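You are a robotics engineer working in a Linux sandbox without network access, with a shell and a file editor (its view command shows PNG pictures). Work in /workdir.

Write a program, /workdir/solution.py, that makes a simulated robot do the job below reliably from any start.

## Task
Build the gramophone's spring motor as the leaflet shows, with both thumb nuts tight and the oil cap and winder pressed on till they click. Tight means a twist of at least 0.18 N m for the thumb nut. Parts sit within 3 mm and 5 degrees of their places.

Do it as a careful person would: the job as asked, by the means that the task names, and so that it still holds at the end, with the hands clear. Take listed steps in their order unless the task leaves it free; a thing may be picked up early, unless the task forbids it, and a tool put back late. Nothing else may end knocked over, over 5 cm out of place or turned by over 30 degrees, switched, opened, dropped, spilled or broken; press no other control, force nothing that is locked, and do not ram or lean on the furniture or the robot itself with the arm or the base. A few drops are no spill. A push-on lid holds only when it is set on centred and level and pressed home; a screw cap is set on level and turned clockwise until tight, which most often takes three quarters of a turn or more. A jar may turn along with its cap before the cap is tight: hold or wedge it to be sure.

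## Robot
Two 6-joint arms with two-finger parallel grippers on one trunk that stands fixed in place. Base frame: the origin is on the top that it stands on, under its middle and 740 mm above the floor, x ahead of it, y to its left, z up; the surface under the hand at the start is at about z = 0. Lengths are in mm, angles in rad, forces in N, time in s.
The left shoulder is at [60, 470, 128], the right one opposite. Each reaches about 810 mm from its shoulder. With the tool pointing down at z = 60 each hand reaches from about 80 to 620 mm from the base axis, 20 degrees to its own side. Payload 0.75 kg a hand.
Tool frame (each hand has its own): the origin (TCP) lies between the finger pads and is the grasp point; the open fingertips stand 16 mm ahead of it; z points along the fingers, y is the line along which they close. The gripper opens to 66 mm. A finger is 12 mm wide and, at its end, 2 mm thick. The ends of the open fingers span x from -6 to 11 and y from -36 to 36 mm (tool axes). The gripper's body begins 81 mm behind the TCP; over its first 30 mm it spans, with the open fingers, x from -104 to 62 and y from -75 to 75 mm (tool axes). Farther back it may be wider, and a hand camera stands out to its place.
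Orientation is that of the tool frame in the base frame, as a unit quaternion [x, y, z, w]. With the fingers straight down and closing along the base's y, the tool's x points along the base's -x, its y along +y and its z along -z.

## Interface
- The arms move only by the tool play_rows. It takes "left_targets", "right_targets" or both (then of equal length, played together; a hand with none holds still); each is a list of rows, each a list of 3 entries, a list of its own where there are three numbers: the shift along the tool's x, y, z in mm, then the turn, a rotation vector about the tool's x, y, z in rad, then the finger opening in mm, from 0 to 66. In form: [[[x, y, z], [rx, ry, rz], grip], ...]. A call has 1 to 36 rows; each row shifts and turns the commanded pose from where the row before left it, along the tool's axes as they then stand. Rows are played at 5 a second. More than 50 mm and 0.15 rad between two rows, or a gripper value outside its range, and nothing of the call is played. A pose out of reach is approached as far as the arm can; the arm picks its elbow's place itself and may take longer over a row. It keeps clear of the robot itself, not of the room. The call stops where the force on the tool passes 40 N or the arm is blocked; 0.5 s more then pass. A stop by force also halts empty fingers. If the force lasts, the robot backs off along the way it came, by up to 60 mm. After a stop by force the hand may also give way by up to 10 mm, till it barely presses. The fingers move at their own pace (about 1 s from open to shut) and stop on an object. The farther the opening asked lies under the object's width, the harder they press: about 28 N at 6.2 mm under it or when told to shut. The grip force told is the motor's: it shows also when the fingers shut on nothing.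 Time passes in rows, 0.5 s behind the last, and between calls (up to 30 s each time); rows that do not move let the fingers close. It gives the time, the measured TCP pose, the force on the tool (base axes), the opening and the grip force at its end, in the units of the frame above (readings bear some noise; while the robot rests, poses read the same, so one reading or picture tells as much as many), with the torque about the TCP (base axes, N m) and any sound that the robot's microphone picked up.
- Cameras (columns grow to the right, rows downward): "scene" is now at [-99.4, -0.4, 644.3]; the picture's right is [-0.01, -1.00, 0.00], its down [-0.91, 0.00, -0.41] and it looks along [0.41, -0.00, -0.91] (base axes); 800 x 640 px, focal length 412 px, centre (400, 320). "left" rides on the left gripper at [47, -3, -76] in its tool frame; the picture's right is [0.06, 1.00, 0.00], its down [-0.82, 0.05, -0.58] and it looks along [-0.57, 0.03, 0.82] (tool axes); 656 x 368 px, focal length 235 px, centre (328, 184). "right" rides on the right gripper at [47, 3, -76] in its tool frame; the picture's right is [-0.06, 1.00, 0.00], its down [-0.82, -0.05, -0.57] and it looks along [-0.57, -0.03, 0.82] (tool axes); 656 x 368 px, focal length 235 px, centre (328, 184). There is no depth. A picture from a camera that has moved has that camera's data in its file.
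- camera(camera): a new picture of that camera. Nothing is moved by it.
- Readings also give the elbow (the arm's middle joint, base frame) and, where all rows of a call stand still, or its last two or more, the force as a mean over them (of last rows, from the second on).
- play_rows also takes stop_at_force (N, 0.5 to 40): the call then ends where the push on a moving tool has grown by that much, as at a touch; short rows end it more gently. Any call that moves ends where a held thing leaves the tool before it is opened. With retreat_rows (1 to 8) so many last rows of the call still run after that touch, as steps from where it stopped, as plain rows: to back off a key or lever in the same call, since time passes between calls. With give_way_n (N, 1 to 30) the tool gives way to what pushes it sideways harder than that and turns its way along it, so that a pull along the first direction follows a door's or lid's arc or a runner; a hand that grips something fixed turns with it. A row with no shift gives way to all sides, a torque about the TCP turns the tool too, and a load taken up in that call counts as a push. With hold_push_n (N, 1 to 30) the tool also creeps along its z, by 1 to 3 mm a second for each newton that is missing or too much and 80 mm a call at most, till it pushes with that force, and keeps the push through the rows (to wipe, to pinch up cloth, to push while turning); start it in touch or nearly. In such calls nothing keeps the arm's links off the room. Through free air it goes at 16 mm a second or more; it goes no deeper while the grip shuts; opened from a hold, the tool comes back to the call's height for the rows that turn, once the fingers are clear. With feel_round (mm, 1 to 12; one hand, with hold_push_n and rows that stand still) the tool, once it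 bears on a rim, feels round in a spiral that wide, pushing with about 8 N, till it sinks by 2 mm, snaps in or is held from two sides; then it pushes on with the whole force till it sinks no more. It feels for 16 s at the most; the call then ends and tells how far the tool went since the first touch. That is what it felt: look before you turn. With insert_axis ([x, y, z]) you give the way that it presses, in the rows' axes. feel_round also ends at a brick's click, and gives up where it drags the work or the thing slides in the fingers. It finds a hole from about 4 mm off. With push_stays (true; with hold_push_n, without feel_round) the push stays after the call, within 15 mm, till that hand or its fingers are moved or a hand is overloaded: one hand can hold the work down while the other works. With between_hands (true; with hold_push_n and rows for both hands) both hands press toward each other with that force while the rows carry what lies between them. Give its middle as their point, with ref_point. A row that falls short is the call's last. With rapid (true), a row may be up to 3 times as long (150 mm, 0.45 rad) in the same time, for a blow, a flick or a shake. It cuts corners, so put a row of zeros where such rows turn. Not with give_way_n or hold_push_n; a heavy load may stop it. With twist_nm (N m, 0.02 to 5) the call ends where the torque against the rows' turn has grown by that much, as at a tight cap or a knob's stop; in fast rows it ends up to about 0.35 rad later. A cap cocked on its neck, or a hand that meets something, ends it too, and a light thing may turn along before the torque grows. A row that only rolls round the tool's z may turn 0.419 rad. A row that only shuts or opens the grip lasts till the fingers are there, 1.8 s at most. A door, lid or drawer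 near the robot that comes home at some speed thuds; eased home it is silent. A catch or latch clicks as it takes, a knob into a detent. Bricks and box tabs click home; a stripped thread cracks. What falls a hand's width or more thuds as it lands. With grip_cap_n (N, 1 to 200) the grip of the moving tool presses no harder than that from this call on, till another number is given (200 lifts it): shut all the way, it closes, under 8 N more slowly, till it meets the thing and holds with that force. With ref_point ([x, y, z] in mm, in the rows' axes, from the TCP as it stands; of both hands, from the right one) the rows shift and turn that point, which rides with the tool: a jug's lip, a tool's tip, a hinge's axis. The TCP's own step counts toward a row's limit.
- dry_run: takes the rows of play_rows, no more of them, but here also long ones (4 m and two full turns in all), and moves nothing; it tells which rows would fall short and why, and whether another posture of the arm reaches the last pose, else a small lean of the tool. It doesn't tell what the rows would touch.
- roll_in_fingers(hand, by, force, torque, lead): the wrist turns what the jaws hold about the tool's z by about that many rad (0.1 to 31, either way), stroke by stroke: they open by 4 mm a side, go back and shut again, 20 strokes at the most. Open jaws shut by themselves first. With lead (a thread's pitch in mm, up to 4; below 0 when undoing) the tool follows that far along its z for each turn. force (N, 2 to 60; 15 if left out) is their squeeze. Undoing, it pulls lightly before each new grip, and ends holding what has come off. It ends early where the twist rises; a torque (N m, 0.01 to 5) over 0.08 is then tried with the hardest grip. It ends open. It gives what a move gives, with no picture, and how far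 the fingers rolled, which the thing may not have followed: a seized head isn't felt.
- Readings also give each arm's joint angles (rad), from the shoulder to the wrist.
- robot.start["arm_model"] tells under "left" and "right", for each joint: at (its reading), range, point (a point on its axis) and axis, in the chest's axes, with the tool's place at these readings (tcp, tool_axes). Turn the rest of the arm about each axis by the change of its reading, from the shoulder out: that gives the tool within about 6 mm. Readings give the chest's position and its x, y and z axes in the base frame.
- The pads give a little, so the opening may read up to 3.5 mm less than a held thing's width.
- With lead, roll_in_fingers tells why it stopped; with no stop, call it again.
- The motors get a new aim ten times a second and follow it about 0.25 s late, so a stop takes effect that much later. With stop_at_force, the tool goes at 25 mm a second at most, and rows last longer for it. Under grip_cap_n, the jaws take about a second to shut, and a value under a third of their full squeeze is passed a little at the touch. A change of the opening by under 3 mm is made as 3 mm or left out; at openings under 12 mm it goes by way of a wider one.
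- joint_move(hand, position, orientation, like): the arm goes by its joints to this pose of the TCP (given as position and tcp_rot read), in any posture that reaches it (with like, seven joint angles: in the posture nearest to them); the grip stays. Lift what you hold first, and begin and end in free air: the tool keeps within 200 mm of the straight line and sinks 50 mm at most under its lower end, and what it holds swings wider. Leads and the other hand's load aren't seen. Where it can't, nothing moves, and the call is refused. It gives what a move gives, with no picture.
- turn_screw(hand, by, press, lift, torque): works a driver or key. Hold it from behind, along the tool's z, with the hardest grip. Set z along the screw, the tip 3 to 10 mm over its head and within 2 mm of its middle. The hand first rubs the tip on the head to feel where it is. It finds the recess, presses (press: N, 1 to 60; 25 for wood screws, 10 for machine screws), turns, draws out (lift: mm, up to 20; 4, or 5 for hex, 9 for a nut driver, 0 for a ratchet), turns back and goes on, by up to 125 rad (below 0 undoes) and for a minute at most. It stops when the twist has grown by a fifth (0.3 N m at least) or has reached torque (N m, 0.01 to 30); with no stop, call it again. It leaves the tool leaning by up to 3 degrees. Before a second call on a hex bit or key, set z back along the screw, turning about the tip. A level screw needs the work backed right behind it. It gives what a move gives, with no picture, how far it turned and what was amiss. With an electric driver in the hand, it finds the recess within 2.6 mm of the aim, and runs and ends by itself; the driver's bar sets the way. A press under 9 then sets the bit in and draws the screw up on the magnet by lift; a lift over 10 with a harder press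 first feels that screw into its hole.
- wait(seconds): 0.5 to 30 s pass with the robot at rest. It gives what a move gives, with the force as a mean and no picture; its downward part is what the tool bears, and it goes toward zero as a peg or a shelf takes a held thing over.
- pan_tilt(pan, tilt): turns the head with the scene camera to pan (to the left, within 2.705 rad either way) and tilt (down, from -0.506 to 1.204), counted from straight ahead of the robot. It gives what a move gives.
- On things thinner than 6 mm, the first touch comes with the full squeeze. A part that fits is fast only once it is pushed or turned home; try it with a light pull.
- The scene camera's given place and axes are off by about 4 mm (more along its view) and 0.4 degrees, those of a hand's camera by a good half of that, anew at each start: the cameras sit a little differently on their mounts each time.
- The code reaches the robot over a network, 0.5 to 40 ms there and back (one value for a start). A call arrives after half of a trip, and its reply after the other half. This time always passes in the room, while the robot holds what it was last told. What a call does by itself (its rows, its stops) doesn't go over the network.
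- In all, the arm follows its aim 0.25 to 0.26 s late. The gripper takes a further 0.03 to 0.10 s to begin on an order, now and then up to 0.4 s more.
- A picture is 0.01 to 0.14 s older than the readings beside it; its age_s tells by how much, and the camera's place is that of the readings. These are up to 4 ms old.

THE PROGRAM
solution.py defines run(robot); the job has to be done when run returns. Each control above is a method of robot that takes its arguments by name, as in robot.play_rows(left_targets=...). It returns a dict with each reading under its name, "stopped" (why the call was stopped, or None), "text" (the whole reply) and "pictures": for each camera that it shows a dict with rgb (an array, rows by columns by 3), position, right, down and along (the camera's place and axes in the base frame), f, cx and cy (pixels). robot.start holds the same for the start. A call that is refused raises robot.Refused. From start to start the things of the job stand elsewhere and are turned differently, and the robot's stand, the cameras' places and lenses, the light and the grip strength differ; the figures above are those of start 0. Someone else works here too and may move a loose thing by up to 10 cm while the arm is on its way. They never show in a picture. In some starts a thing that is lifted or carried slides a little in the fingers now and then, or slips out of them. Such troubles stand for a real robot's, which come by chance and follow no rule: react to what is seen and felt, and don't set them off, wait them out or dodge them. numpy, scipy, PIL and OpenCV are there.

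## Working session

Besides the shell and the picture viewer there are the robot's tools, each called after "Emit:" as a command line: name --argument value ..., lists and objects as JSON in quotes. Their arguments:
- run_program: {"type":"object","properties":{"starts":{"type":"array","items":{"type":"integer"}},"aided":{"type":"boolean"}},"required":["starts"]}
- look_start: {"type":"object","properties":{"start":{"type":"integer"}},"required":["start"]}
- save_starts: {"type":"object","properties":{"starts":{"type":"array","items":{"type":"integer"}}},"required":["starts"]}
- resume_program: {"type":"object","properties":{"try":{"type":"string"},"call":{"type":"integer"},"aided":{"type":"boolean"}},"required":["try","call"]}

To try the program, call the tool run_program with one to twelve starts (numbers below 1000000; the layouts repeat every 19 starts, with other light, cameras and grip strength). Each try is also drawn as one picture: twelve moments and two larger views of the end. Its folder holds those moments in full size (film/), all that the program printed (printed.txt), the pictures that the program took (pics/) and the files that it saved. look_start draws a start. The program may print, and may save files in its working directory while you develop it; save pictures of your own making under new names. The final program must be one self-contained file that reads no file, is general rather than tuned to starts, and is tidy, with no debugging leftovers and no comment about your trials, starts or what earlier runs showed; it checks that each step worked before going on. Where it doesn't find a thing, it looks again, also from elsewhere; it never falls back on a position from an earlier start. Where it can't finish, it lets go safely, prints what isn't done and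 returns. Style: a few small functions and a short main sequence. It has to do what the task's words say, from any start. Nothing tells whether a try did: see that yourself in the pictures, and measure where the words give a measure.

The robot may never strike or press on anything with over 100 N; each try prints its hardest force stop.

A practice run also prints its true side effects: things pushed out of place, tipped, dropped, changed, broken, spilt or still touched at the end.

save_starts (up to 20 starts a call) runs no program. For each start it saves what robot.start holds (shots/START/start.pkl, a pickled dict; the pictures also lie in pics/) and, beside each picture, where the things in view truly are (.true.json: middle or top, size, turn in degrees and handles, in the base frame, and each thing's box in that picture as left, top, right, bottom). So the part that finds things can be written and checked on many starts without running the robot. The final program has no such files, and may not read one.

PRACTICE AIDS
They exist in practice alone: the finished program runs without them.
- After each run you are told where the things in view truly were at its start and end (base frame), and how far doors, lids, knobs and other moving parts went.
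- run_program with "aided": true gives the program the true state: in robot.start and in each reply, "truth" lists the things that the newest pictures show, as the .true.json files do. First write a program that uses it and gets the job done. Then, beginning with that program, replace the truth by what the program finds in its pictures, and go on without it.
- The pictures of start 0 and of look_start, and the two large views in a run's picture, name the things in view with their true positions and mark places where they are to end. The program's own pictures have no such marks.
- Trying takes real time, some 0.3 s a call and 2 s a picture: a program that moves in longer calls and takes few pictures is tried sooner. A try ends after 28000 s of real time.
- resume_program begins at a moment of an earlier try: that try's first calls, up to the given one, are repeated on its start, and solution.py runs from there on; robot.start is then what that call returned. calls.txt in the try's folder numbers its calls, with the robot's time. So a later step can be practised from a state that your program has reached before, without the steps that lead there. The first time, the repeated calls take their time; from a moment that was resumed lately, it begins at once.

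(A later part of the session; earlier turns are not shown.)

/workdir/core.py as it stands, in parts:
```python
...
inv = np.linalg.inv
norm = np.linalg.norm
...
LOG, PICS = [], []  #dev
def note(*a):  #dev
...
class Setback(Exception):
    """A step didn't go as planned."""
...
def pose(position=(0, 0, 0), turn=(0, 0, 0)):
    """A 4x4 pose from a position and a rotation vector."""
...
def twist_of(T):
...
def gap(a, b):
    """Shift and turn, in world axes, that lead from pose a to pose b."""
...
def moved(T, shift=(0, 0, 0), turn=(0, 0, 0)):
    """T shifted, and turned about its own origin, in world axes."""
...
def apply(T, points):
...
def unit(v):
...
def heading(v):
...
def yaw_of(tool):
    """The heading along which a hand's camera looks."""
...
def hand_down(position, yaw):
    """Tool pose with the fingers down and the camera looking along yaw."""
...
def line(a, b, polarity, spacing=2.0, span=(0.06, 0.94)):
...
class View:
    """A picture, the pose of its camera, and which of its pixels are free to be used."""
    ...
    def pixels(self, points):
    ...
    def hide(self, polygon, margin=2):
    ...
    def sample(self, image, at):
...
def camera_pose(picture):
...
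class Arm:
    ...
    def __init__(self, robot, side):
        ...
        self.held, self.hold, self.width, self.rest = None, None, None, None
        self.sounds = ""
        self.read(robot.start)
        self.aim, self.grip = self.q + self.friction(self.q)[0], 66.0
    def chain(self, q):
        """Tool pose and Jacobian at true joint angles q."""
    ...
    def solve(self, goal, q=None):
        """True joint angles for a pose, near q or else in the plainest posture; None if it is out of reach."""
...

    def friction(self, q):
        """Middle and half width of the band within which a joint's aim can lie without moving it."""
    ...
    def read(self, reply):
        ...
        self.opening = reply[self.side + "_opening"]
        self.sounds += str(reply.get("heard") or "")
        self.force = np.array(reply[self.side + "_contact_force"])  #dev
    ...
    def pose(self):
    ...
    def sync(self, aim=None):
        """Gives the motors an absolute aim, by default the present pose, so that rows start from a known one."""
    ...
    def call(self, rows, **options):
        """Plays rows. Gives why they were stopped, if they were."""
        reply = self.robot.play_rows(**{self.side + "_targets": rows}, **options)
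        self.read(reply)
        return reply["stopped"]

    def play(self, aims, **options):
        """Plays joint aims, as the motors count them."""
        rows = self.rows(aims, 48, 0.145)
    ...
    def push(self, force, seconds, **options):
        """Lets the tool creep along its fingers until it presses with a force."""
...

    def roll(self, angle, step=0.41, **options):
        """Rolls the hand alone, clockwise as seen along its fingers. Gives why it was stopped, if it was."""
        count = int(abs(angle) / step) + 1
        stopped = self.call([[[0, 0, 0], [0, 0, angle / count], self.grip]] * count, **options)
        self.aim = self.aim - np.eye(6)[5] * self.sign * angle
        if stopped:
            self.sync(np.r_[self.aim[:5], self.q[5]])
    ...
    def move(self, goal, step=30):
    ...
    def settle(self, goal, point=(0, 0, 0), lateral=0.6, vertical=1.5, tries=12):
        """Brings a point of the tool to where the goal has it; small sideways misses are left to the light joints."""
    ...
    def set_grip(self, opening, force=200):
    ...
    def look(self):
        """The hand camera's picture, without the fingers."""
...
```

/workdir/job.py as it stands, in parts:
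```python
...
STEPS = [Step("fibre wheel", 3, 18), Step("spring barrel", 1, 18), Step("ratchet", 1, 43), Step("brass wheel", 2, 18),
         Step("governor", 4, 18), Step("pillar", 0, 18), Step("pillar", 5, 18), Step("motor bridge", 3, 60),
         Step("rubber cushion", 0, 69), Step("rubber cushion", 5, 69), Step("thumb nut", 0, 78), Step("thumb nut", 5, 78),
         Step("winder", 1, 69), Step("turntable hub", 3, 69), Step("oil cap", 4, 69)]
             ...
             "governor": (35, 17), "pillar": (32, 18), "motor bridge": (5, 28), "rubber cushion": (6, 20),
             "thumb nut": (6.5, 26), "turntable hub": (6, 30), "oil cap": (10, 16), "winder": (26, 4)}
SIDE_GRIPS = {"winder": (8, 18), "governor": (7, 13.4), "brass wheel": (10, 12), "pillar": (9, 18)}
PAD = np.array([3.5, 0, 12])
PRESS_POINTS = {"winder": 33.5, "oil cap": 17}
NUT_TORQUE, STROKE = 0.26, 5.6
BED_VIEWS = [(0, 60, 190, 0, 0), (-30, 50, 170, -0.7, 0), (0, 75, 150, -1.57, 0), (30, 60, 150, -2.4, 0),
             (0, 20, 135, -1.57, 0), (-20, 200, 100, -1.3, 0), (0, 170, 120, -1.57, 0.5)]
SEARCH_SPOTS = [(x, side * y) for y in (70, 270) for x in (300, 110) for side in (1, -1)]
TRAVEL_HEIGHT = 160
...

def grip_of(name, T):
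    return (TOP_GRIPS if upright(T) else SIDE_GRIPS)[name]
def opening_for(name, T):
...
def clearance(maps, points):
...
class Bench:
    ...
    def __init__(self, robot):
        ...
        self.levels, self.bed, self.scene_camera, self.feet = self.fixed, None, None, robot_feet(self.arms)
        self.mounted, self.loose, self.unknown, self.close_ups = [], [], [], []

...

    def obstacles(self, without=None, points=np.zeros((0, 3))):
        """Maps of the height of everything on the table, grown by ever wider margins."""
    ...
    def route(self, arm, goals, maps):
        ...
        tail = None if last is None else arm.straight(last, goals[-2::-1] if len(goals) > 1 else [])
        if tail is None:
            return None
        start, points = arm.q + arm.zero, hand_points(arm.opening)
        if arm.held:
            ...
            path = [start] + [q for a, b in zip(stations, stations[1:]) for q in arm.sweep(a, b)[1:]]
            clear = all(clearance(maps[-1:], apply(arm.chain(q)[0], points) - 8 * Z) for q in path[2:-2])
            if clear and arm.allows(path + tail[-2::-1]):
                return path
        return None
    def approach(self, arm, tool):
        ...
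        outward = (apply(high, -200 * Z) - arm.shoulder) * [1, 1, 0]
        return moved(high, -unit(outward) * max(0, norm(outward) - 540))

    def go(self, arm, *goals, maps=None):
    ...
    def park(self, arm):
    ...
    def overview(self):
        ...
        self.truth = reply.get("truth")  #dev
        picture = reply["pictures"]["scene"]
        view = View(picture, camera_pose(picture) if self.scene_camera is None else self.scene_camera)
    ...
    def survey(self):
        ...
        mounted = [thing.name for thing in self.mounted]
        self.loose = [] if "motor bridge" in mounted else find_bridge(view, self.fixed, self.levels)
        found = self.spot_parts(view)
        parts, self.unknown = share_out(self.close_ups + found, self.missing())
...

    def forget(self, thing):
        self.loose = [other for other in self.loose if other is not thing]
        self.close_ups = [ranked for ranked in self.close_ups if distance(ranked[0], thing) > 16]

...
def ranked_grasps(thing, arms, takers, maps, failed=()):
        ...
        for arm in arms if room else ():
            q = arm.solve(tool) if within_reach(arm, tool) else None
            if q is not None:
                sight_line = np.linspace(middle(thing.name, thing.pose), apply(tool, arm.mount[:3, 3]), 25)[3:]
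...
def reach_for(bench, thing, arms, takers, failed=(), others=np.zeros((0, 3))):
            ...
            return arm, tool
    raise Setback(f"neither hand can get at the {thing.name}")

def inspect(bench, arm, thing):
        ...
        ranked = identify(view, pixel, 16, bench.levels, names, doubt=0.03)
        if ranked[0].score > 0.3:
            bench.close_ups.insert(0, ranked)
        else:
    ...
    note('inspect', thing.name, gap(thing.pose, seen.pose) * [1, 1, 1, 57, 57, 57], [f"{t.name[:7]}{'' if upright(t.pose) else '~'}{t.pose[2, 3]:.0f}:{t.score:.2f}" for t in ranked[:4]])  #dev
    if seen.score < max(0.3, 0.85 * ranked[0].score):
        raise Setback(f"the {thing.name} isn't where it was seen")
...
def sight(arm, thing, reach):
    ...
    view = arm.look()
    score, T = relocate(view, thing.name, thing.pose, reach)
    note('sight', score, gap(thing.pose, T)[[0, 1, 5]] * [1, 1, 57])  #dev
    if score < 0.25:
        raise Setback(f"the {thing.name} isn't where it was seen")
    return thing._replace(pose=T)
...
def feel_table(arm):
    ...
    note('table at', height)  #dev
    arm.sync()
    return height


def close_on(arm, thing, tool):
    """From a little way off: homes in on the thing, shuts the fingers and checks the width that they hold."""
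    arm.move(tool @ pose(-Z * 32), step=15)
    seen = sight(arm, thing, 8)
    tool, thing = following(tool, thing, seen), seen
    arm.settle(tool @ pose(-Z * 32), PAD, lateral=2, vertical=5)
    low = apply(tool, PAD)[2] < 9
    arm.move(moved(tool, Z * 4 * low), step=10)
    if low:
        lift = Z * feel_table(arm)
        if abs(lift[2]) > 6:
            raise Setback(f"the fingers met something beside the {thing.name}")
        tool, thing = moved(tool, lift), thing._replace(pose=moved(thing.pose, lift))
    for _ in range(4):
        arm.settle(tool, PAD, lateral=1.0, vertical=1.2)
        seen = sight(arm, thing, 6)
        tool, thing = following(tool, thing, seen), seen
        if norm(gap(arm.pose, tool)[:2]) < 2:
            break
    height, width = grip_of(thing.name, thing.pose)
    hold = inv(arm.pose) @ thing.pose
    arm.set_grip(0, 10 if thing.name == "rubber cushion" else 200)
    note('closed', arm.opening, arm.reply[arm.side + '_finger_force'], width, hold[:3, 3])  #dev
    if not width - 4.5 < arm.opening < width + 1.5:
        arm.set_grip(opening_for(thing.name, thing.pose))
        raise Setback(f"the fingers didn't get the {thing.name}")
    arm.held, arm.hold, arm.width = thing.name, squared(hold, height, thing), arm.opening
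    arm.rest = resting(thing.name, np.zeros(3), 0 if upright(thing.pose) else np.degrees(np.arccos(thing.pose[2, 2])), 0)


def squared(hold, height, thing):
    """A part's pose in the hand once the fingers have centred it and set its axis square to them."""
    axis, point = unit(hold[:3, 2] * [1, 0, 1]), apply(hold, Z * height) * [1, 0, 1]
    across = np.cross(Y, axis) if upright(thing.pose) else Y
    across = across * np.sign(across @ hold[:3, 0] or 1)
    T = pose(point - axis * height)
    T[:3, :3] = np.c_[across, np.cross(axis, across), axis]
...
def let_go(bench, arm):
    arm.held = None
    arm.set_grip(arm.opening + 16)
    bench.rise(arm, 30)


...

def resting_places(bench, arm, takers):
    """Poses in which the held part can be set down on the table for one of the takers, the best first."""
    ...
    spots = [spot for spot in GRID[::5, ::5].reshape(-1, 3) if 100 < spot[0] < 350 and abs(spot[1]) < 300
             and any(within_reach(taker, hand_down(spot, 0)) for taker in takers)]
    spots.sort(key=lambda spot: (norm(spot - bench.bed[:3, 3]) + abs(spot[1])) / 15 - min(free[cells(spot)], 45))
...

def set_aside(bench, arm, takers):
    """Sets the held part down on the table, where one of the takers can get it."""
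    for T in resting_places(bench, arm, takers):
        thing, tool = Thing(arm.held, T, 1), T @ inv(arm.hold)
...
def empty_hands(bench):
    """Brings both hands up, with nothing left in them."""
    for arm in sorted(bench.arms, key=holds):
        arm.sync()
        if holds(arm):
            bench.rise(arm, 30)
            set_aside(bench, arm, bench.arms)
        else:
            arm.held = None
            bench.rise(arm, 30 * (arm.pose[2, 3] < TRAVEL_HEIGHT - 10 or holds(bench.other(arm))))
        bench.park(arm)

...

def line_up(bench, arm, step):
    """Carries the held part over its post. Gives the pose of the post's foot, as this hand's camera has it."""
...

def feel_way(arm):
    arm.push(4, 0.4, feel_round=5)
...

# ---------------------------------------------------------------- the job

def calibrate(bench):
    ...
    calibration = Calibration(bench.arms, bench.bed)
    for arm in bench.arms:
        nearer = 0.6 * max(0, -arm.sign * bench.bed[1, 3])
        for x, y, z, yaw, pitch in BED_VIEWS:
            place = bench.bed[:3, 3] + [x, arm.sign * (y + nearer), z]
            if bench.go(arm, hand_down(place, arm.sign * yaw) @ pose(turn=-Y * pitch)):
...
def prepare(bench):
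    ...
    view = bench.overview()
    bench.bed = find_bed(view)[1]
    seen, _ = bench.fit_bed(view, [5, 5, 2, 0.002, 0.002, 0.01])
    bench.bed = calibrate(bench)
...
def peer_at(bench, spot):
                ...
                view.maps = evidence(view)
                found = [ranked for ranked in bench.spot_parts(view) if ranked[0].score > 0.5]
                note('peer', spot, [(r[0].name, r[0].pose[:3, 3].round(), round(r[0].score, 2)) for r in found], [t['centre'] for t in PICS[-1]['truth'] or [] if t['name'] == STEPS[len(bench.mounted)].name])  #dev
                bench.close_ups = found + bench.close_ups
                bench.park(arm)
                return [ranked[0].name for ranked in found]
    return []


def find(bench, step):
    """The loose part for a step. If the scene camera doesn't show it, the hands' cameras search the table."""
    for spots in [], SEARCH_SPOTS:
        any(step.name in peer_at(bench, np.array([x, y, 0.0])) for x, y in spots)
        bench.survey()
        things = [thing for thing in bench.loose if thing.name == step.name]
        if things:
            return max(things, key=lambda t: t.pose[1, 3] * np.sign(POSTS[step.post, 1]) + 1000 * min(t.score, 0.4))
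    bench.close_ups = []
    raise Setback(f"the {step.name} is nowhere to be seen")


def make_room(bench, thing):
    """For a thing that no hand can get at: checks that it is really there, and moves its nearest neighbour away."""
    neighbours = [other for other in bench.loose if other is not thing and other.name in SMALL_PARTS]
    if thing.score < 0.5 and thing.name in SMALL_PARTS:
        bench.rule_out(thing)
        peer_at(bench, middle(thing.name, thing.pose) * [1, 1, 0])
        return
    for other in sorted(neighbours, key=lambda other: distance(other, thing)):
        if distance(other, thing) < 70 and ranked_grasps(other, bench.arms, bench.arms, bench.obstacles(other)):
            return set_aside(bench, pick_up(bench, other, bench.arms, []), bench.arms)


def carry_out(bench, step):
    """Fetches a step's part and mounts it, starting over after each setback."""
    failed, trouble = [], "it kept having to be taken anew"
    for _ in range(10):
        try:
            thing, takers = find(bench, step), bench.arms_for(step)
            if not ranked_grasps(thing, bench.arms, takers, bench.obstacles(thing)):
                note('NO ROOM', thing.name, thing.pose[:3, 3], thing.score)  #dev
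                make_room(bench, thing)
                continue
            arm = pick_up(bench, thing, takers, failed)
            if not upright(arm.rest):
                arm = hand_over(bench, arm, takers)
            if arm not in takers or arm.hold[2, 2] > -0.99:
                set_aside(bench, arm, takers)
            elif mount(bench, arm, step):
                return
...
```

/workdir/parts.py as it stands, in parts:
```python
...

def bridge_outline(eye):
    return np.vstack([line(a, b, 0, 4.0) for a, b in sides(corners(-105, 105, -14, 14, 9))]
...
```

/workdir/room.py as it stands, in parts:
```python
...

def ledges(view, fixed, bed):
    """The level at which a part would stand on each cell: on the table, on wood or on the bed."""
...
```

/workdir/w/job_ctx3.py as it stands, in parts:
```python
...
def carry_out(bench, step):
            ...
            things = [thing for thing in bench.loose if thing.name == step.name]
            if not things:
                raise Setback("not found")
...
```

View /workdir/w/m.png

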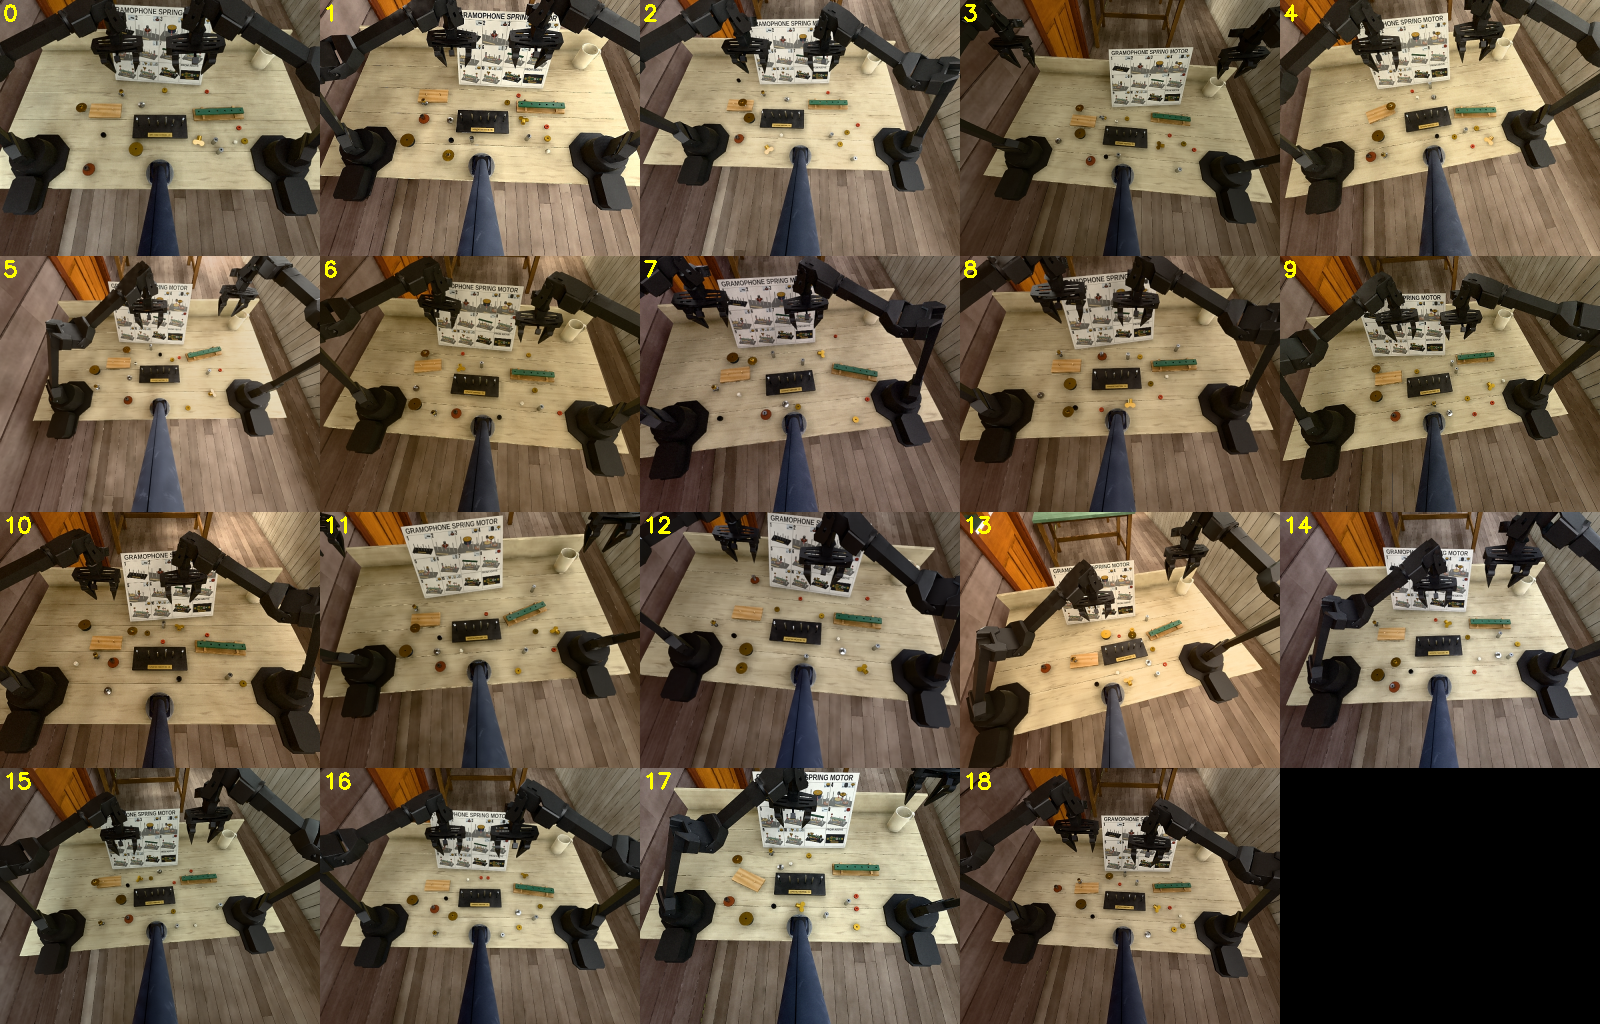

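```bash
cd /workdir; cat > c3.py <<'E'
from job import *
import pickle,sys,glob,json
from show import tile
ims=[]
for i in range(19):
    st=pickle.load(open(f'shots/{i}/start.pkl','rb'))
    pic=st['pictures']['scene'];v=View(pic,camera_pose(pic))
    xs,ys=np.arange(600,-100,-3.),np.arange(850,-850,-3.)
    G=np.stack(np.meshgrid(xs,ys,[0],indexing='ij'),-1)[:,:,0]
    im=np.ascontiguousarray(v.sample(v.rgb,v.pixels(G))[...,::-1])
    for y in (800,700,600,500,-500,-600,-700,-800): cv2.line(im,(int((850-y)/3),0),(int((850-y)/3),25),(0,0,255) if abs(y)==600 else (255,0,0),1)
    cv2.putText(im,str(i),(250,20),0,.7,(0,255,255),2)
    ims.append(np.hstack([im[:,:150],im[:,260:290],im[:,-150:]]))
    tr=json.load(open(f'shots/{i}/pics/000_scene.true.json'))
    tr=tr if isinstance(tr,list) else tr.get('things',tr)
    print(i,[(t['name'][:7],t['centre'][:2] if 'centre' in t else None,int(norm(np.abs(t['centre'][:2])*[np.sign(t['centre'][0]),1]-[60,470]))) for t in tr if t['name'] in TOP_GRIPS and norm(np.abs(t['centre'][:2])*[np.sign(t['centre'][0]),1]-[60,470])<265])
for i,m in enumerate(ims): cv2.putText(m,str(i),(150,220),0,.7,(0,255,255),2)
tile(ims,5)
E
python3 c3.py | sed 's/\.0//g'
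```

```text
0 [('fibre w', [18, 273], 201), ('brass w', [282, 345], 254), ('ratchet', [161, 238], 253), ('pillar', [89, -235], 236), ('rubber ', [197, -339], 189), ('pillar', [131, -220], 259), ('thumb n', [136, -349], 142), ('oil cap', [131, -309], 175)]
1 [('fibre w', [207, 266], 251), ('spring ', [100, 314], 161), ('rubber ', [187, -285], 224), ('thumb n', [130, -279], 203), ('oil cap', [74, -272], 198)]
2 [('fibre w', [84, 312], 159), ('spring ', [196, 275], 237), ('brass w', [277, 318], 264), ('pillar', [-4, -249], 230), ('rubber ', [176, -300], 205), ('thumb n', [131, -237], 243)]
3 [('pillar', [48, -255], 215), ('rubber ', [161, -354], 153), ('turntab', [147, 350], 148), ('thumb n', [187, -303], 209)]
4 [('fibre w', [57, 289], 181), ('spring ', [150, 250], 237), ('governo', [51, 219], 251), ('motor b', [195, -251], 257), ('thumb n', [104, -234], 240), ('winder', [34, -281], 190)]
5 [('spring ', [228, 375], 193), ('governo', [120, 345], 138), ('pillar', [205, -280], 239), ('rubber ', [224, -358], 198), ('winder', [81, -285], 186)]
6 [('spring ', [79, 316], 155), ('governo', [42, 216], 254), ('rubber ', [95, -344], 130), ('pillar', [107, -252], 223), ('turntab', [162, 339], 166)]
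7 [('ratchet', [66, 314], 156), ('governo', [205, 340], 194), ('motor b', [223, -321], 220), ('rubber ', [78, -344], 127), ('thumb n', [-7, -263], 217), ('oil cap', [167, 239], 254)]
8 [('turntab', [130, 345], 143)]
9 [('spring ', [175, 268], 232), ('rubber ', [59, -299], 171), ('oil cap', [166, -392], 131), ('winder', [149, -316], 177)]
10 [('governo', [206, 268], 249), ('pillar', [117, -274], 204), ('thumb n', [92, -331], 142), ('oil cap', [176, 357], 161)]
11 [('spring ', [120, 320], 161), ('brass w', [225, 283], 249), ('pillar', [78, -209], 261), ('rubber ', [78, -346], 125), ('thumb n', [174, -281], 220), ('winder', [170, -377], 144)]
12 [('spring ', [93, 254], 218), ('brass w', [9, 250], 225), ('ratchet', [155, 329], 170), ('governo', [198, 428], 144), ('pillar', [153, -301], 192), ('winder', [54, -247], 223)]
13 [('fibre w', [200, 299], 221), ('motor b', [281, -365], 244), ('pillar', [42, -221], 249), ('rubber ', [84, -284], 187), ('thumb n', [177, -252], 247)]
14 [('spring ', [61, 276], 194), ('pillar', [245, -310], 244), ('pillar', [130, -334], 152), ('turntab', [142, -287], 200), ('thumb n', [196, -397], 154)]
15 [('governo', [66, 277], 193), ('pillar', [109, -343], 136)]
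16 [('fibre w', [135, 237], 244), ('spring ', [182, 360], 164), ('motor b', [254, -301], 257), ('pillar', [88, -275], 197), ('thumb n', [156, -321], 177)]
17 [('fibre w', [111, 309], 168), ('spring ', [33, 219], 252), ('rubber ', [148, -254], 233), ('rubber ', [88, -248], 223), ('thumb n', [9, -237], 238)]
18 [('fibre w', [260, 401], 211), ('spring ', [164, 239], 253), ('rubber ', [175, -250], 248), ('thumb n', [76, -303], 167), ('thumb n', [55, -255], 215), ('oil cap', [128, -298], 184)]
```

View /workdir/w/m.png

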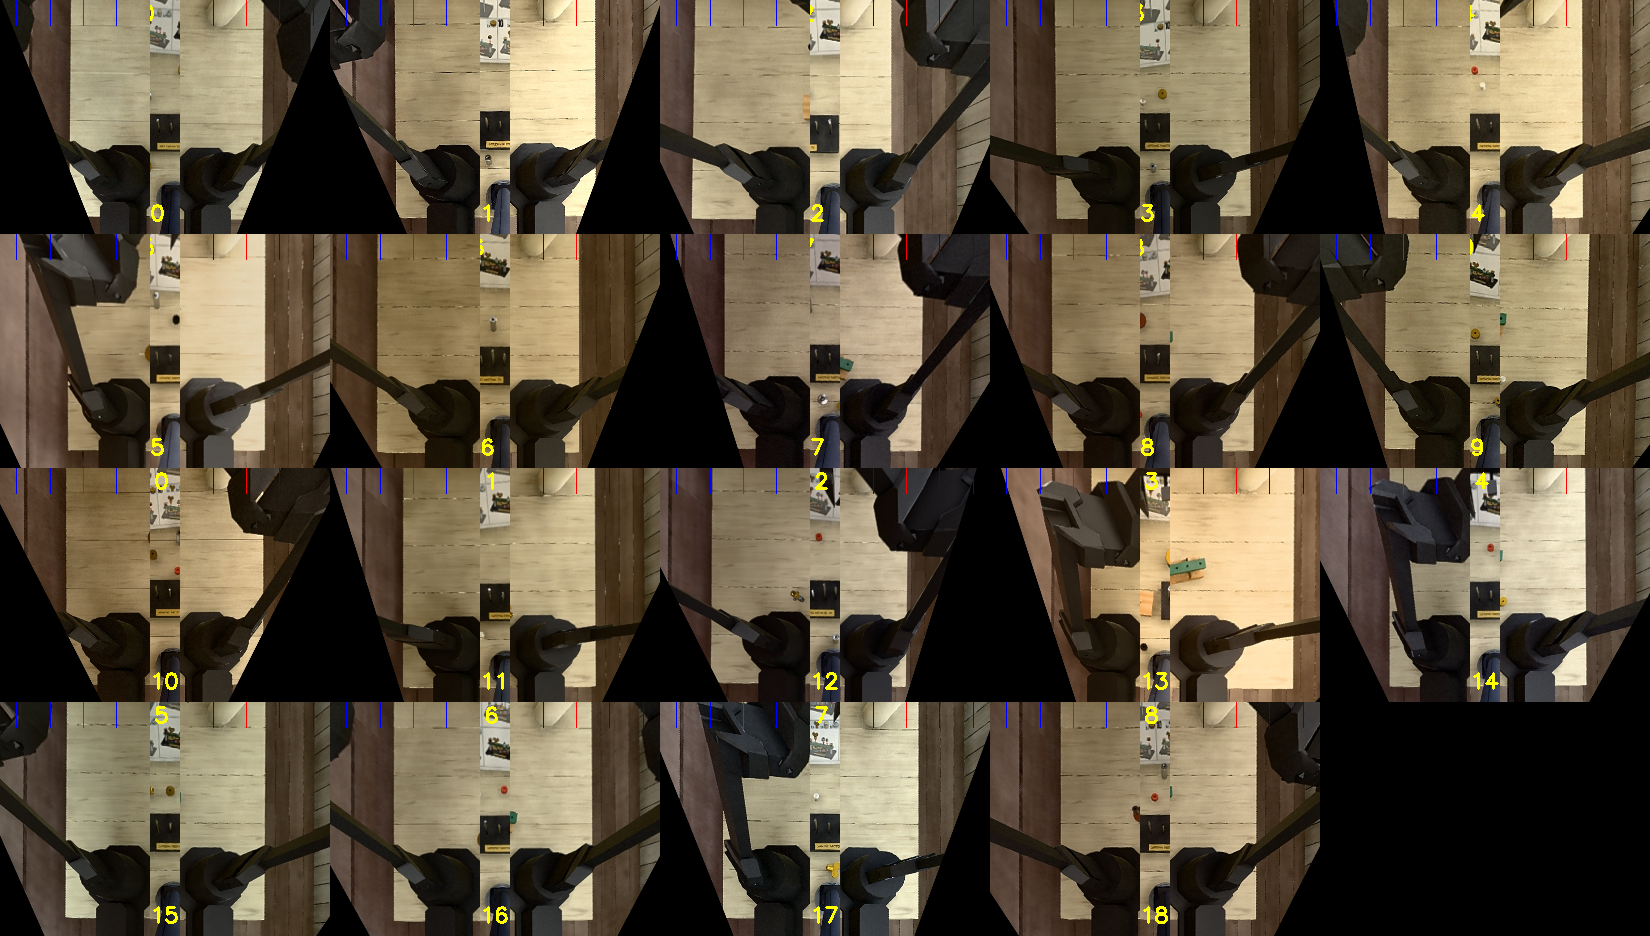

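```bash
cd /workdir; cat runs/01[6-9]*/log.txt runs/020*/log.txt | grep '^mounted' | python3 -c "
import sys,re,collections
d=collections.defaultdict(list)
for l in sys.stdin:
    m=re.match(r'mounted ([a-z ]+) ([-\d.]+) (\[[^\]]*\])',l)
    if m: d[m[1]].append(m[2]+re.sub(' +',' ',m[3]))
for k,v in d.items(): print(k,' '.join(sorted(v)))
"; cat > c4.py <<'E'
from job import *
import pickle,sys,glob,collections
np.set_printoptions(precision=1, suppress=True, linewidth=200)
def view_of(p):
    v=View(dict(rgb=p['rgb'],f=235.3,cx=328,cy=184),p['camera']);v.free=p['free'];return v
d=collections.defaultdict(list)
for run in sys.argv[1:]:
    P=pickle.load(open(f'runs/{run}/log.pkl','rb'))['pics']
    L=open(f'runs/{run}/log.txt').read().split('\n')
    b=pickle.load(open(sorted(glob.glob(f'runs/{run}/state*'))[0],'rb'))
    k=len(b.mounted)-1
    for i,l in enumerate(L):
        if l.startswith('====='): k+=1
        if l.startswith('mounted'):
            v=view_of(P[int(L[i-1].split('#')[1])])
            for step in STEPS[k+1:]:
                if step.seat>=60 and k<7 and step.name!='motor bridge': continue
                seat=b.seat(step,np.pi/2,step.seat)
                px=v.pixels(middle(step.name,seat))
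                if 30<px[0]<626 and 20<px[1]<340 and v.free[int(px[1]),int(px[0])]:
                    d[step.name].append(round(relocate(v,step.name,seat,3)[0],2))
for k,v in d.items(): print(k,sorted(map(float,v))[::-1][:14])
E
python3 c4.py 019_start12 019_start2 019_start1 019_start3 020_start12
```

```text
fibre wheel 0.55[ 0.2 -0.1] 0.56[ 0.4 -0.4] 0.56[ 0.6 -0.1] 0.58[ 0.9 -1.3] 0.6[ 0.9 -0.6]
spring barrel 0.53[ 0.3 -1.9] 0.57[ 0.5 -0.7] 0.58[ 1. -1.8] 0.59[-0.1 -0.5] 0.66[ 0.8 -1.2]
ratchet 0.59[ 0.5 -0.7] 0.63[ 0.8 -0.5] 0.65[ 1.4 -0.2] 0.6[ 0.2 -0.1]
brass wheel 0.49[ 0.1 -1.2] 0.52[ 0.1 -1.4] 0.52[ 0.1 -1.5] 0.57[ 0. -0.5]
governor 0.29[0.3 0.3] 0.45[0.5 0.7] 0.45[0.6 0.2] 0.45[0.6 0.3]
pillar 0.41[ 0.8 -0.6] 0.42[ 0.9 -0.4] 0.44[ 0.1 -0.2] 0.47[ 0.4 -0.3] 0.54[ 0.2 -0.1] 0.54[0.4 2.9] 0.61[0. 0.] 0.62[0.2 0. ]
motor bridge 0.49[ 0.8 -0.2] 0.49[-0.1 -0.9]
rubber cushion 0.76[0.1 0. ] 0.78[0.4 0. ] 0.83[-0.7 -0.4] 0.84[-0.4 0.6]
thumb nut 0.55[-2.9 -0.5] 0.79[ 0.4 -0.6] 0.83[-2.2 2.5]
winder 0.84[0.3 0. ]
turntable hub 0.48[ 0.1 -0. ]
oil cap 0.84[-0.1 0.5]
brass wheel [0.05, 0.04, 0.03, 0.03, 0.03, 0.03, 0.02, 0.02, 0.02, 0.02, 0.01, 0.01]
governor [0.12, 0.11, 0.11, 0.11, 0.1, 0.1, 0.1, 0.09, 0.08, 0.08, 0.08, 0.07, 0.07, 0.06]
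pillar [0.16, 0.15, 0.14, 0.14, 0.12, 0.12, 0.12, 0.12, 0.1, 0.1, 0.09, 0.09, 0.09, 0.09]
motor bridge [-0.42, -0.44, -0.45, -0.49, -0.5, -0.51, -0.52, -0.52, -0.54, -0.56, -0.56, -0.57, -0.58, -0.58]
ratchet [0.09, 0.06, 0.06, 0.06]
rubber cushion [0.28, 0.21, 0.15, 0.15]
thumb nut [0.27, 0.27, 0.24, 0.23, 0.21, 0.18, 0.16, 0.11, 0.11, 0.03]
winder [0.27, 0.19, 0.18, 0.18, 0.18, 0.15, 0.09, 0.04, 0.03]
turntable hub [0.13, 0.12, 0.11, 0.09, 0.04, 0.03, 0.02]
oil cap [0.17, 0.15, 0.13, 0.12, 0.11, 0.1, 0.1]
```

```bash
cd /workdir; python3 - <<'E'
s=open('room.py').read()
s=s.replace('''def ledges(view, fixed, bed):''','''def table_edge(view, side):
    """How far out the table top reaches on one side; a wall may stand there."""
    ys = np.arange(500, 800, CELL)
    points = np.stack(np.meshgrid(np.arange(120, 560, 10), side * ys, [0]), -1)[:, :, 0]
    is_table = np.percentile(view.sample(view.maps["table"], view.pixels(points)), 85, axis=1) > 0.4
    return max(550, ys[np.cumsum(is_table - 0.5).argmax()])


def ledges(view, fixed, bed):''')
open('room.py','w').write(s)
E
cat > c5.py <<'E'
from job import *
import pickle,sys,glob,json
from PIL import Image
for i in range(38):
    pic=pickle.load(open(f'shots/{i}/start.pkl','rb'))['pictures']['scene'];v=View(pic,camera_pose(pic));v.maps=evidence(v)
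    print(i,int(table_edge(v,1)),int(table_edge(v,-1)),end=' | ')
print()
for r in sorted(glob.glob('runs/01[69]_*')):
    f=sorted(glob.glob(r+'/pics/*_scene.png'))[1]
    j=json.load(open(f[:-4]+'.json')); j=dict(j,rgb=np.array(Image.open(f).convert('RGB')))
    if 'f' not in j: print(j.keys());break
    v=View(j,camera_pose(j));v.maps=evidence(v)
    print(r,table_edge(v,1),table_edge(v,-1))
E
python3 c5.py
```

```text
0 638 647 | 1 653 653 | 2 749 551 | 3 653 638 | 4 644 644 | 5 617 653 | 6 707 605 | 7 656 644 | 8 662 650 | 9 653 662 | 10 650 650 | 11 629 653 | 12 695 599 | 13 550 770 | 14 572 656 | 15 650 653 | 16 656 644 | 17 596 632 | 18 638 659 | 19 647 656 | 20 656 650 | 21 752 550 | 22 599 653 | 23 656 629 | 24 665 653 | 25 701 596 | 26 656 665 | 27 647 632 | 28 647 647 | 29 635 668 | 30 638 647 | 31 701 587 | 32 550 755 | 33 653 656 | 34 647 656 | 35 650 647 | 36 650 638 | 37 641 650 | 
runs/016_start0 641.0 647.0
runs/016_start8 662.0 650.0
runs/019_start1 653.0 653.0
runs/019_start12 695.0 602.0
runs/019_start13 550 770.0
runs/019_start2 749.0 551.0
runs/019_start3 653.0 638.0
runs/019_start9 653.0 662.0
```

```bash
cd /workdir; cp job.py w/job_020.py; python3 - <<'E'
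s=open('core.py').read()
s=s.replace('''        self.sounds = ""
''','''        self.sounds, self.elbow_room = "", 25.0
''')
s=s.replace('''    def friction(self, q):''','''    def elbow_fits(self, q):
        """Whether the elbow, which swings out behind the shoulder when the hand is near, keeps within its room."""
        return -306 * np.sin(q[1] + 0.195) * np.sin(q[0]) < self.elbow_room

    def friction(self, q):''')
s=s.replace('''        self.aim = self.aim - np.eye(6)[5] * self.sign * angle
''','''        self.aim = self.aim - np.eye(6)[5] * self.sign * angle
''')
s=s.replace('''        self.sounds += str(''','''        self.torque = np.array(reply[self.side + "_wrist_torque"])
        self.sounds += str(''')
s=s.replace('''    def roll(self, angle, step=0.41, **options):
        """Rolls the hand alone, clockwise as seen along its fingers. Gives why it was stopped, if it was."""
        count = int(abs(angle) / step) + 1
        stopped = self.call([[[0, 0, 0], [0, 0, angle / count], self.grip]] * count, **options)
''','''    def roll(self, angle, rest=0, **options):
        """Rolls the hand alone, clockwise as seen along its fingers. Gives why it was stopped, if it was."""
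        count = int(abs(angle) / 0.41) + 1
        stopped = self.call([[[0, 0, 0], [0, 0, turn], self.grip] for turn in [angle / count] * count + [0] * rest], **options)
''')
open('core.py','w').write(s)

s=open('parts.py').read()
s=s.replace('''def bridge_outline(eye):''','''def refine_height(view, name, T):
    """As refine, but also slides the part along the line of sight to where its size in the picture is right."""
    ray = middle(name, T) - view.camera[:3, 3]
    return best(refine(view, name, moved(T, ray * rise / ray[2])) for rise in np.arange(-6, 7, 1.5))


def bridge_outline(eye):''')
open('parts.py','w').write(s)

s=open('job.py').read()
s=s.replace('"winder": (26, 4)}','"winder": (27, 4)}')
s=s.replace("NUT_TORQUE, STROKE = 0.26, 5.6","NUT_TORQUE, STROKE = 0.29, 5.6")
s=s.replace('''        if tail is None:
            return None
        start, points''','''        if tail is None or not all(arm.elbow_fits(q) for q in tail):
            return None
        start, points''')
s=s.replace('''            clear = all(clearance(maps[-1:], apply(arm.chain(q)[0], points) - 8 * Z) for q in path[2:-2])
''','''            clear = all(clearance(maps[-1:], apply(arm.chain(q)[0], points) - 8 * Z)
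                        and (arm.elbow_fits(q) or not arm.elbow_fits(start)) for q in path[2:-2])
''')
s=s.replace('''        return moved(high, -unit(outward) * max(0, norm(outward) - 540))
''','''        nearest = 300 - arm.elbow_room / max(0.1, -arm.sign * unit(outward)[1])
        return moved(high, unit(outward) * np.clip(norm(outward), nearest, 540) - outward)
''')
s=s.replace('''            q = arm.solve(tool) if within_reach(arm, tool) else None
            if q is not None:''','''            q = arm.solve(tool @ pose(-Z * 70)) if within_reach(arm, tool) else None
            if q is not None and arm.elbow_fits(q):''')
s=s.replace('''    raise Setback(f"neither hand can get at the {thing.name}")''','''    raise NoRoom(f"neither hand can get at the {thing.name}")''')
s=s.replace('''def grip_of(name, T):''','''class NoRoom(Setback):
    """A thing is hemmed in."""


def grip_of(name, T):''')
s=s.replace("if ranked[0].score > 0.3:\n            bench.close_ups","if ranked[0].score > 0.36:\n            bench.close_ups")
s=s.replace("if seen.score < max(0.3, 0.85 * ranked[0].score):","if seen.score < max(0.36, 0.85 * ranked[0].score):")
s=s.replace('''    score, T = relocate(view, thing.name, thing.pose, reach)
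    note('sight', score, gap(thing.pose, T)[[0, 1, 5]] * [1, 1, 57])  #dev''','''    score, T = relocate(view, thing.name, thing.pose, reach)
    if T[2, 3] > TRAVEL_HEIGHT and reach < 10:
        score, T = refine_height(view, thing.name, T)
    note('sight', score, gap(thing.pose, T)[[0, 1, 2, 5]] * [1, 1, 1, 57])  #dev''')
s=s.replace("if norm(gap(arm.pose, tool)[:2]) < 2:","if norm(gap(arm.pose, tool)[:3] * [1, 1, 0.7]) < 2:")
s=s.replace('''    arm.held = None
    arm.set_grip(arm.opening + 16)
    bench.rise(arm, 30)
''','''    arm.held = None
    arm.set_grip(arm.opening + 16)
    bench.rise(arm, 30)
''')
s=s.replace('''    for arm in sorted(bench.arms, key=holds):
        arm.sync()
        if holds(arm):
            bench.rise(arm, 30)
            set_aside(bench, arm, bench.arms)
        else:
            arm.held = None
            bench.rise(''','''    for arm in sorted(bench.arms, key=holds):
        arm.sync()
        if holds(arm):
            bench.rise(arm, 30)
            set_aside(bench, arm, bench.arms)
        else:
            arm.held = None
            arm.set_grip(max(arm.grip, arm.opening + 12))
            bench.rise(''')
a=s.index("def line_up(");b=s.index("def feel_way(")
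s=s[:a]+'''def go_over(bench, arm, step):
    """Brings the hand over a step's post, fingers across the row. Gives the pose of the post's foot."""
    yaws = [np.pi / 2] if step.name == "motor bridge" else [np.pi / 2, -np.pi / 2]
    for post in sorted((bench.seat(step, yaw, 0) for yaw in yaws), key=lambda post: -arm.sign * over(arm, post, 0)[1, 0]):
        if bench.go(arm, over(arm, post, POSTS[step.post, 2] + 14), over(arm, post, step.seat)):
            return post
    raise Setback("there is no way to the post")


def sight_post(bench, view, step, post):
    """The pose of a post's foot as a hand's camera has it."""
    bed, found = bench.fit_bed(view, [4, 4, 3, 0.01, 0.01, 0.02])
    shift = apply(bed, POSTS[step.post]) - apply(bench.bed, POSTS[step.post])
    note('bed', found, shift, np.degrees(gap(bench.bed, bed)[5]))  #dev
    if found < 0.5:
        raise Setback("the motor bed isn't where it was seen")
    return moved(post, shift * [1, 1, 0], Z * gap(bench.bed, bed)[5])


def line_up(bench, arm, step):
    """Carries the held part over its post and sights both. Gives the pose of the post's foot."""
    post = go_over(bench, arm, step)
    check_hold(arm)
    view = arm.look()
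    score, T = relocate(view, step.name, arm.pose @ arm.hold, 8)
    note('in hand', score, twist_of(inv(arm.pose) @ T @ inv(arm.hold)) * [1, 1, 1, 57, 57, 57], true_hold(arm))  #dev
    if step.name == "motor bridge" and score > 0.3:
        arm.hold = inv(arm.pose) @ T
    view.hide(silhouette(view, apply(T, CLOUDS[step.name]))[:, 0])
    return sight_post(bench, view, step, post)


def revisit(bench, arm, step):
    """Brings an empty hand back over a step's post. Gives the pose of the post's foot."""
    arm.hold = inv(hand_down(Z * TOP_GRIPS[step.name][0], 0) @ pose(-PAD))
    arm.grip = opening_for(step.name, np.eye(4))
    post = go_over(bench, arm, step)
    return sight_post(bench, arm.look(), step, post)


'''+s[b:]
a=s.index("    arm.sync()\n    return True\n\n\ndef regrip");b=s.index("# ---------------------------------------------------------------- the job")
s=s[:a]+'''    arm.sync()


def press(bench, arm, forces):
    """Presses down harder and harder until something snaps."""
    for force in forces:
        if not bench.snapped():
            arm.push(force, 2.4)
    arm.sync()


def put_on(bench, arm, step):
    """Puts the held part on its post and lets go of it. Gives the pose of the post's foot."""
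    post = line_up(bench, arm, step)
    thread(arm, post, POSTS[step.post, 2])
    try:
        if step.name != "thumb nut":
            lower(arm, post, step.seat)
        if step.name in PRESS_POINTS:
            press(bench, arm, (14, 22, 30))
    finally:
        let_go(bench, arm)
    return post


def on_post(arm, step, post):
    """Whether the hand's camera shows a step's part on its post."""
    seat = moved(post, Z * step.seat)
    score, T = relocate(arm.look(), step.name, seat, 5)
    note('mounted', step.name, score, gap(seat, T)[:2], [(t['centre'], t['tilt']) for t in PICS[-1]['truth'] or [] if t['name'] == step.name and norm(t['centre'] - seat[:3, 3]) < 60])  #dev
    return score > (0.22 if step.seat < 60 else 0.34)


def regrip(arm, post, height, force):
    """Winds the open hand back and takes the nut anew, with the wrist's axis on the post and the fingertips at a height."""
    width = TOP_GRIPS["thumb nut"][1]
    arm.set_grip(width + 9)
    arm.roll(arm.sign * arm.aim[5] - STROKE / 2)
    tool = hand_down(apply(post, Z * (height + 16)), yaw_of(arm.pose))
    if arm.pose[2, 3] > tool[2, 3] + 10:
        arm.settle(moved(tool, Z * 22), PAD * Z, lateral=1.5, vertical=4)
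    arm.settle(tool, PAD * Z, lateral=0.8, vertical=2)
    arm.set_grip(0, force)
    if abs(arm.opening - width + 1) > 2.5:
        raise Setback("the fingers didn't get the thumb nut")


def tighten(arm, post, seat):
    """Runs a nut down its thread with a light grip, then draws it tight in small steps with a firm one."""
    for stroke in range(14):
        regrip(arm, post, seat + max(3, 5 - stroke), 12)
        if arm.roll(STROKE, twist_nm=0.08):
            regrip(arm, post, seat + 3, 200)
            for _ in range(14):
                arm.roll(0.06, rest=3)
                note('   twist', stroke, arm.torque[2], arm.opening, gap(post, arm.pose)[:3])  #dev
                if arm.torque[2] > NUT_TORQUE:
                    return
    raise Setback("it doesn't get tight")


def press_with_tips(bench, arm, step, post):
    """Presses a part home with the tips of the shut fingers."""
    tip = hand_down(apply(post, Z * (step.seat + PRESS_POINTS[step.name])), yaw_of(arm.pose)) @ pose([-4, 0, -16])
    arm.set_grip(0)
    arm.move(moved(tip, Z * 14), step=10)
    arm.settle(moved(tip, Z * 8), PAD)
    press(bench, arm, (5, 20, 32))
    if not bench.snapped():
        raise Setback("it doesn't click")


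def make_fast(bench, arm, step, post):
    """Tightens a nut, or presses on what hasn't clicked yet."""
    if step.name == "thumb nut":
        tighten(arm, post, step.seat)
        let_go(bench, arm)
    elif step.name in PRESS_POINTS and not bench.snapped():
        press_with_tips(bench, arm, step, post)
        bench.rise(arm, 30)


'''+s[b:]
s=s.replace('''    def obstacles(self, without''','''    def snapped(self):
        return any("snap" in arm.sounds for arm in self.arms)

    def obstacles(self, without''')
s=s.replace('''    bench.bed = find_bed(view)[1]
''','''    for arm in bench.arms:
        arm.elbow_room = table_edge(view, arm.sign) - abs(arm.shoulder[1]) - 55
    bench.bed = find_bed(view)[1]
''')
s=s.replace("if ranked[0].score > 0.5]","if ranked[0].score > 0.42]")
a=s.index("def find(bench, step):")
s=s[:a]+'''def find(bench, step):
    """The loose part for a step; None if it is hidden. What the scene camera doesn't show, the hands' cameras search for."""
    def candidates():
        bench.survey()
        return [thing for thing in bench.loose if thing.name == step.name and thing.score > 0.33]

    things = candidates()
    if not things and step.name in SMALL_PARTS:
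        doubtful = [thing.pose[:3, 3] * [1, 1, 0] for thing in bench.unknown + bench.loose if 0.25 < thing.score < 0.5]
        any(step.name in peer_at(bench, spot) for spot in doubtful[:3] + list(SEARCH_SPOTS))
        things = candidates()
    return max(things, key=lambda t: t.pose[1, 3] * np.sign(POSTS[step.post, 1]) + 2000 * min(t.score, 0.5), default=None)


def move_away(bench, things):
    """Sets the first of the things that a hand can get at down elsewhere."""
    for thing in things:
        try:
            arm = pick_up(bench, thing, bench.arms, [])
        except NoRoom:
            continue
        bench.shifted.append(thing.name)
        return set_aside(bench, arm, bench.arms, avoid=thing.pose[:3, 3])
    bench.close_ups, bench.shifted = [], []
    raise Setback("it can't be seen or got at")


def fetch(bench, step, failed):
    """Gets a step's part into a hand that can mount it and gives that arm; None if this took it only a stage further."""
    thing, takers = find(bench, step), bench.arms_for(step)
    others = [other for other in bench.loose if other is not thing and other.name in SMALL_PARTS and other.score > 0.33]
    if thing is None:
        others = [other for other in others if other.name not in bench.shifted]
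        return move_away(bench, sorted(others, key=lambda other: -np.prod(np.ptp(CLOUDS[other.name], axis=0))))
    try:
        arm = pick_up(bench, thing, takers, failed)
    except NoRoom:
        note('NO ROOM', thing.name, thing.pose[:3, 3], thing.score)  #dev
        if thing.score < 0.5 and thing.name in SMALL_PARTS and not bench.seen_close(thing):
            bench.rule_out(thing)
            peer_at(bench, thing.pose[:3, 3] * [1, 1, 0])
            return None
        return move_away(bench, sorted((o for o in others if distance(o, thing) < 130), key=lambda o: distance(o, thing)))
    if not upright(arm.rest):
        arm = hand_over(bench, arm, takers)
    if arm in takers and arm.hold[2, 2] < -0.99:
        return arm
    return set_aside(bench, arm, takers)


def carry_out(bench, step):
    """Fetches a step's part, mounts it and makes it fast. After a setback it takes stock and goes on from there."""
    failed, mounter, trouble = [], None, "it kept having to be taken anew"
    for arm in bench.arms:
        arm.sounds = ""
    for _ in range(14):
        try:
            empty_hands(bench)
            if mounter:
                post = revisit(bench, mounter, step)
            else:
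                mounter = fetch(bench, step, failed)
                if not mounter:
                    continue
                post = put_on(bench, mounter, step)
            if not on_post(mounter, step, post):
                mounter = None
                raise Setback("it isn't on its post")
            make_fast(bench, mounter, step, post)
            bench.mounted.append(Thing(step.name, bench.seat(step, heading(post[:3, 0]), step.seat), 1))
            return
        except Setback as setback:
            note('SETBACK', setback); print('SETBACK', step.name, str(setback)[:70])  #dev
            trouble = setback
    raise Setback(f"{step.name} on post {step.post + 1}: {trouble}")
'''
s=s.replace("SEARCH_SPOTS = [(x, side * y) for y in (70, 270) for x in (300, 110) for side in (1, -1)]","SEARCH_SPOTS = np.array([(x, side * y, 0.0) for y in (70, 270) for x in (300, 110) for side in (1, -1)])")
s=s.replace("self.mounted, self.loose, self.unknown, self.close_ups = [], [], [], []","self.mounted, self.loose, self.unknown, self.close_ups, self.shifted = [], [], [], [], []")
s=s.replace('''    def forget(self, thing):''','''    def seen_close(self, thing):
        return any(distance(ranked[0], thing) < 16 for ranked in self.close_ups)

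    def forget(self, thing):''')
s=s.replace('''def resting_places(bench, arm, takers):''','''def resting_places(bench, arm, takers, avoid):''')
s=s.replace('''             and any(within_reach(taker''','''             and norm(spot - avoid) > 80 and any(within_reach(taker''')
s=s.replace('''def set_aside(bench, arm, takers):
    """Sets the held part down on the table, where one of the takers can get it."""
    for T in resting_places(bench, arm, takers):''','''def set_aside(bench, arm, takers, avoid=np.zeros(3)):
    """Sets the held part down on the table, where one of the takers can get it."""
    for T in resting_places(bench, arm, takers, avoid):''')
open('job.py','w').write(s)
E
grep -n "def empty_hands" -A16 job.py; python3 -c "import job"
```

```text
467:def empty_hands(bench):
468-    """Brings both hands up, with nothing left in them."""
469-    for arm in sorted(bench.arms, key=holds):
470-        arm.sync()
471-        if holds(arm):
472-            bench.rise(arm, 30)
473-            set_aside(bench, arm, bench.arms)
474-        else:
475-            arm.held = None
476-            arm.set_grip(max(arm.grip, arm.opening + 12))
477-            bench.rise(arm, 30 * (arm.pose[2, 3] < TRAVEL_HEIGHT - 10 or holds(bench.other(arm))))
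478-        bench.park(arm)
479-
480-
481-# ---------------------------------------------------------------- mounting
482-
483-def true_hold(arm):  #dev
```

```bash
cd /workdir; python3 - <<'E'
s=open('core.py').read()
s=s.replace('''        return -306 * np.sin(q[1] + 0.195) * np.sin(q[0]) < self.elbow_room
''','''        swing, lift = (pose(turn=axis * angle) for axis, angle in zip(self.axes[:2], q - self.home))
        return self.sign * apply(swing @ lift, self.points[2] - self.shoulder)[1] < self.elbow_room
''')
s=s.replace('''        reply = self.robot.play_rows(**{self.side + "_targets": rows}, **options)
        self.read(reply)
''','''        try:
            reply = self.robot.play_rows(**{self.side + "_targets": rows}, **options)
        except self.robot.Refused as refusal:
            raise Setback(refusal) from refusal
        self.read(reply)
''')
open('core.py','w').write(s)
s=open('job.py').read()
s=s.replace('''        arm.settle(moved(tool, Z * 22), PAD * Z, lateral=1.5, vertical=4)
''','''        arm.move(moved(tool, Z * 22))
        arm.settle(moved(tool, Z * 22), PAD * Z, lateral=1.5, vertical=4)
        arm.move(tool, step=8)
''')
s=s.replace('''    failed, mounter, trouble = [], None, "it kept having to be taken anew"
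''','''    failed, mounter, trouble = [], None, None
''')
s=s.replace('''            empty_hands(bench)
            if mounter:
                post = revisit''','''            if trouble:
                empty_hands(bench)
            if mounter:
                bench.survey()
                post = revisit''')
s=s.replace("Thing(step.name, bench.seat(step, heading(post[:3, 0]), step.seat), 1)","Thing(step.name, moved(post, Z * step.seat), 1)")
s=s.replace('''{step.post + 1}: {trouble}")''','''{step.post + 1}: {trouble or 'it never got into the right hand'}")''')
s=s.replace('''find_bridge(view, self.fixed, self.levels)
        found''','''find_bridge(view, self.fixed, self.levels) or self.glimpses
        found''')
s=s.replace("self.mounted, self.loose, self.unknown, self.close_ups, self.shifted = [], [], [], [], []","self.mounted, self.loose, self.unknown = [], [], []\n        self.close_ups, self.glimpses, self.shifted = [], [], []")
s=s.replace('''        self.loose = [other for other in self.loose if other is not thing]
''','''        self.loose, self.glimpses = [other for other in self.loose if other is not thing], []
''')
s=s.replace('''                bench.close_ups = found + bench.close_ups
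                bench.park(arm)
                return [ranked[0].name for ranked in found]''','''                bench.close_ups = found + bench.close_ups
                bench.glimpses = [t for t in find_bridge(view, bench.fixed, bench.levels) if t.score > 0.45]
                bench.park(arm)
                return [thing.name for thing in [ranked[0] for ranked in found] + bench.glimpses]''')
s=s.replace("if not things and step.name in SMALL_PARTS:","if not things:")
open('job.py','w').write(s)
E
python3 -c "import job"
```

```text
(no output)
```

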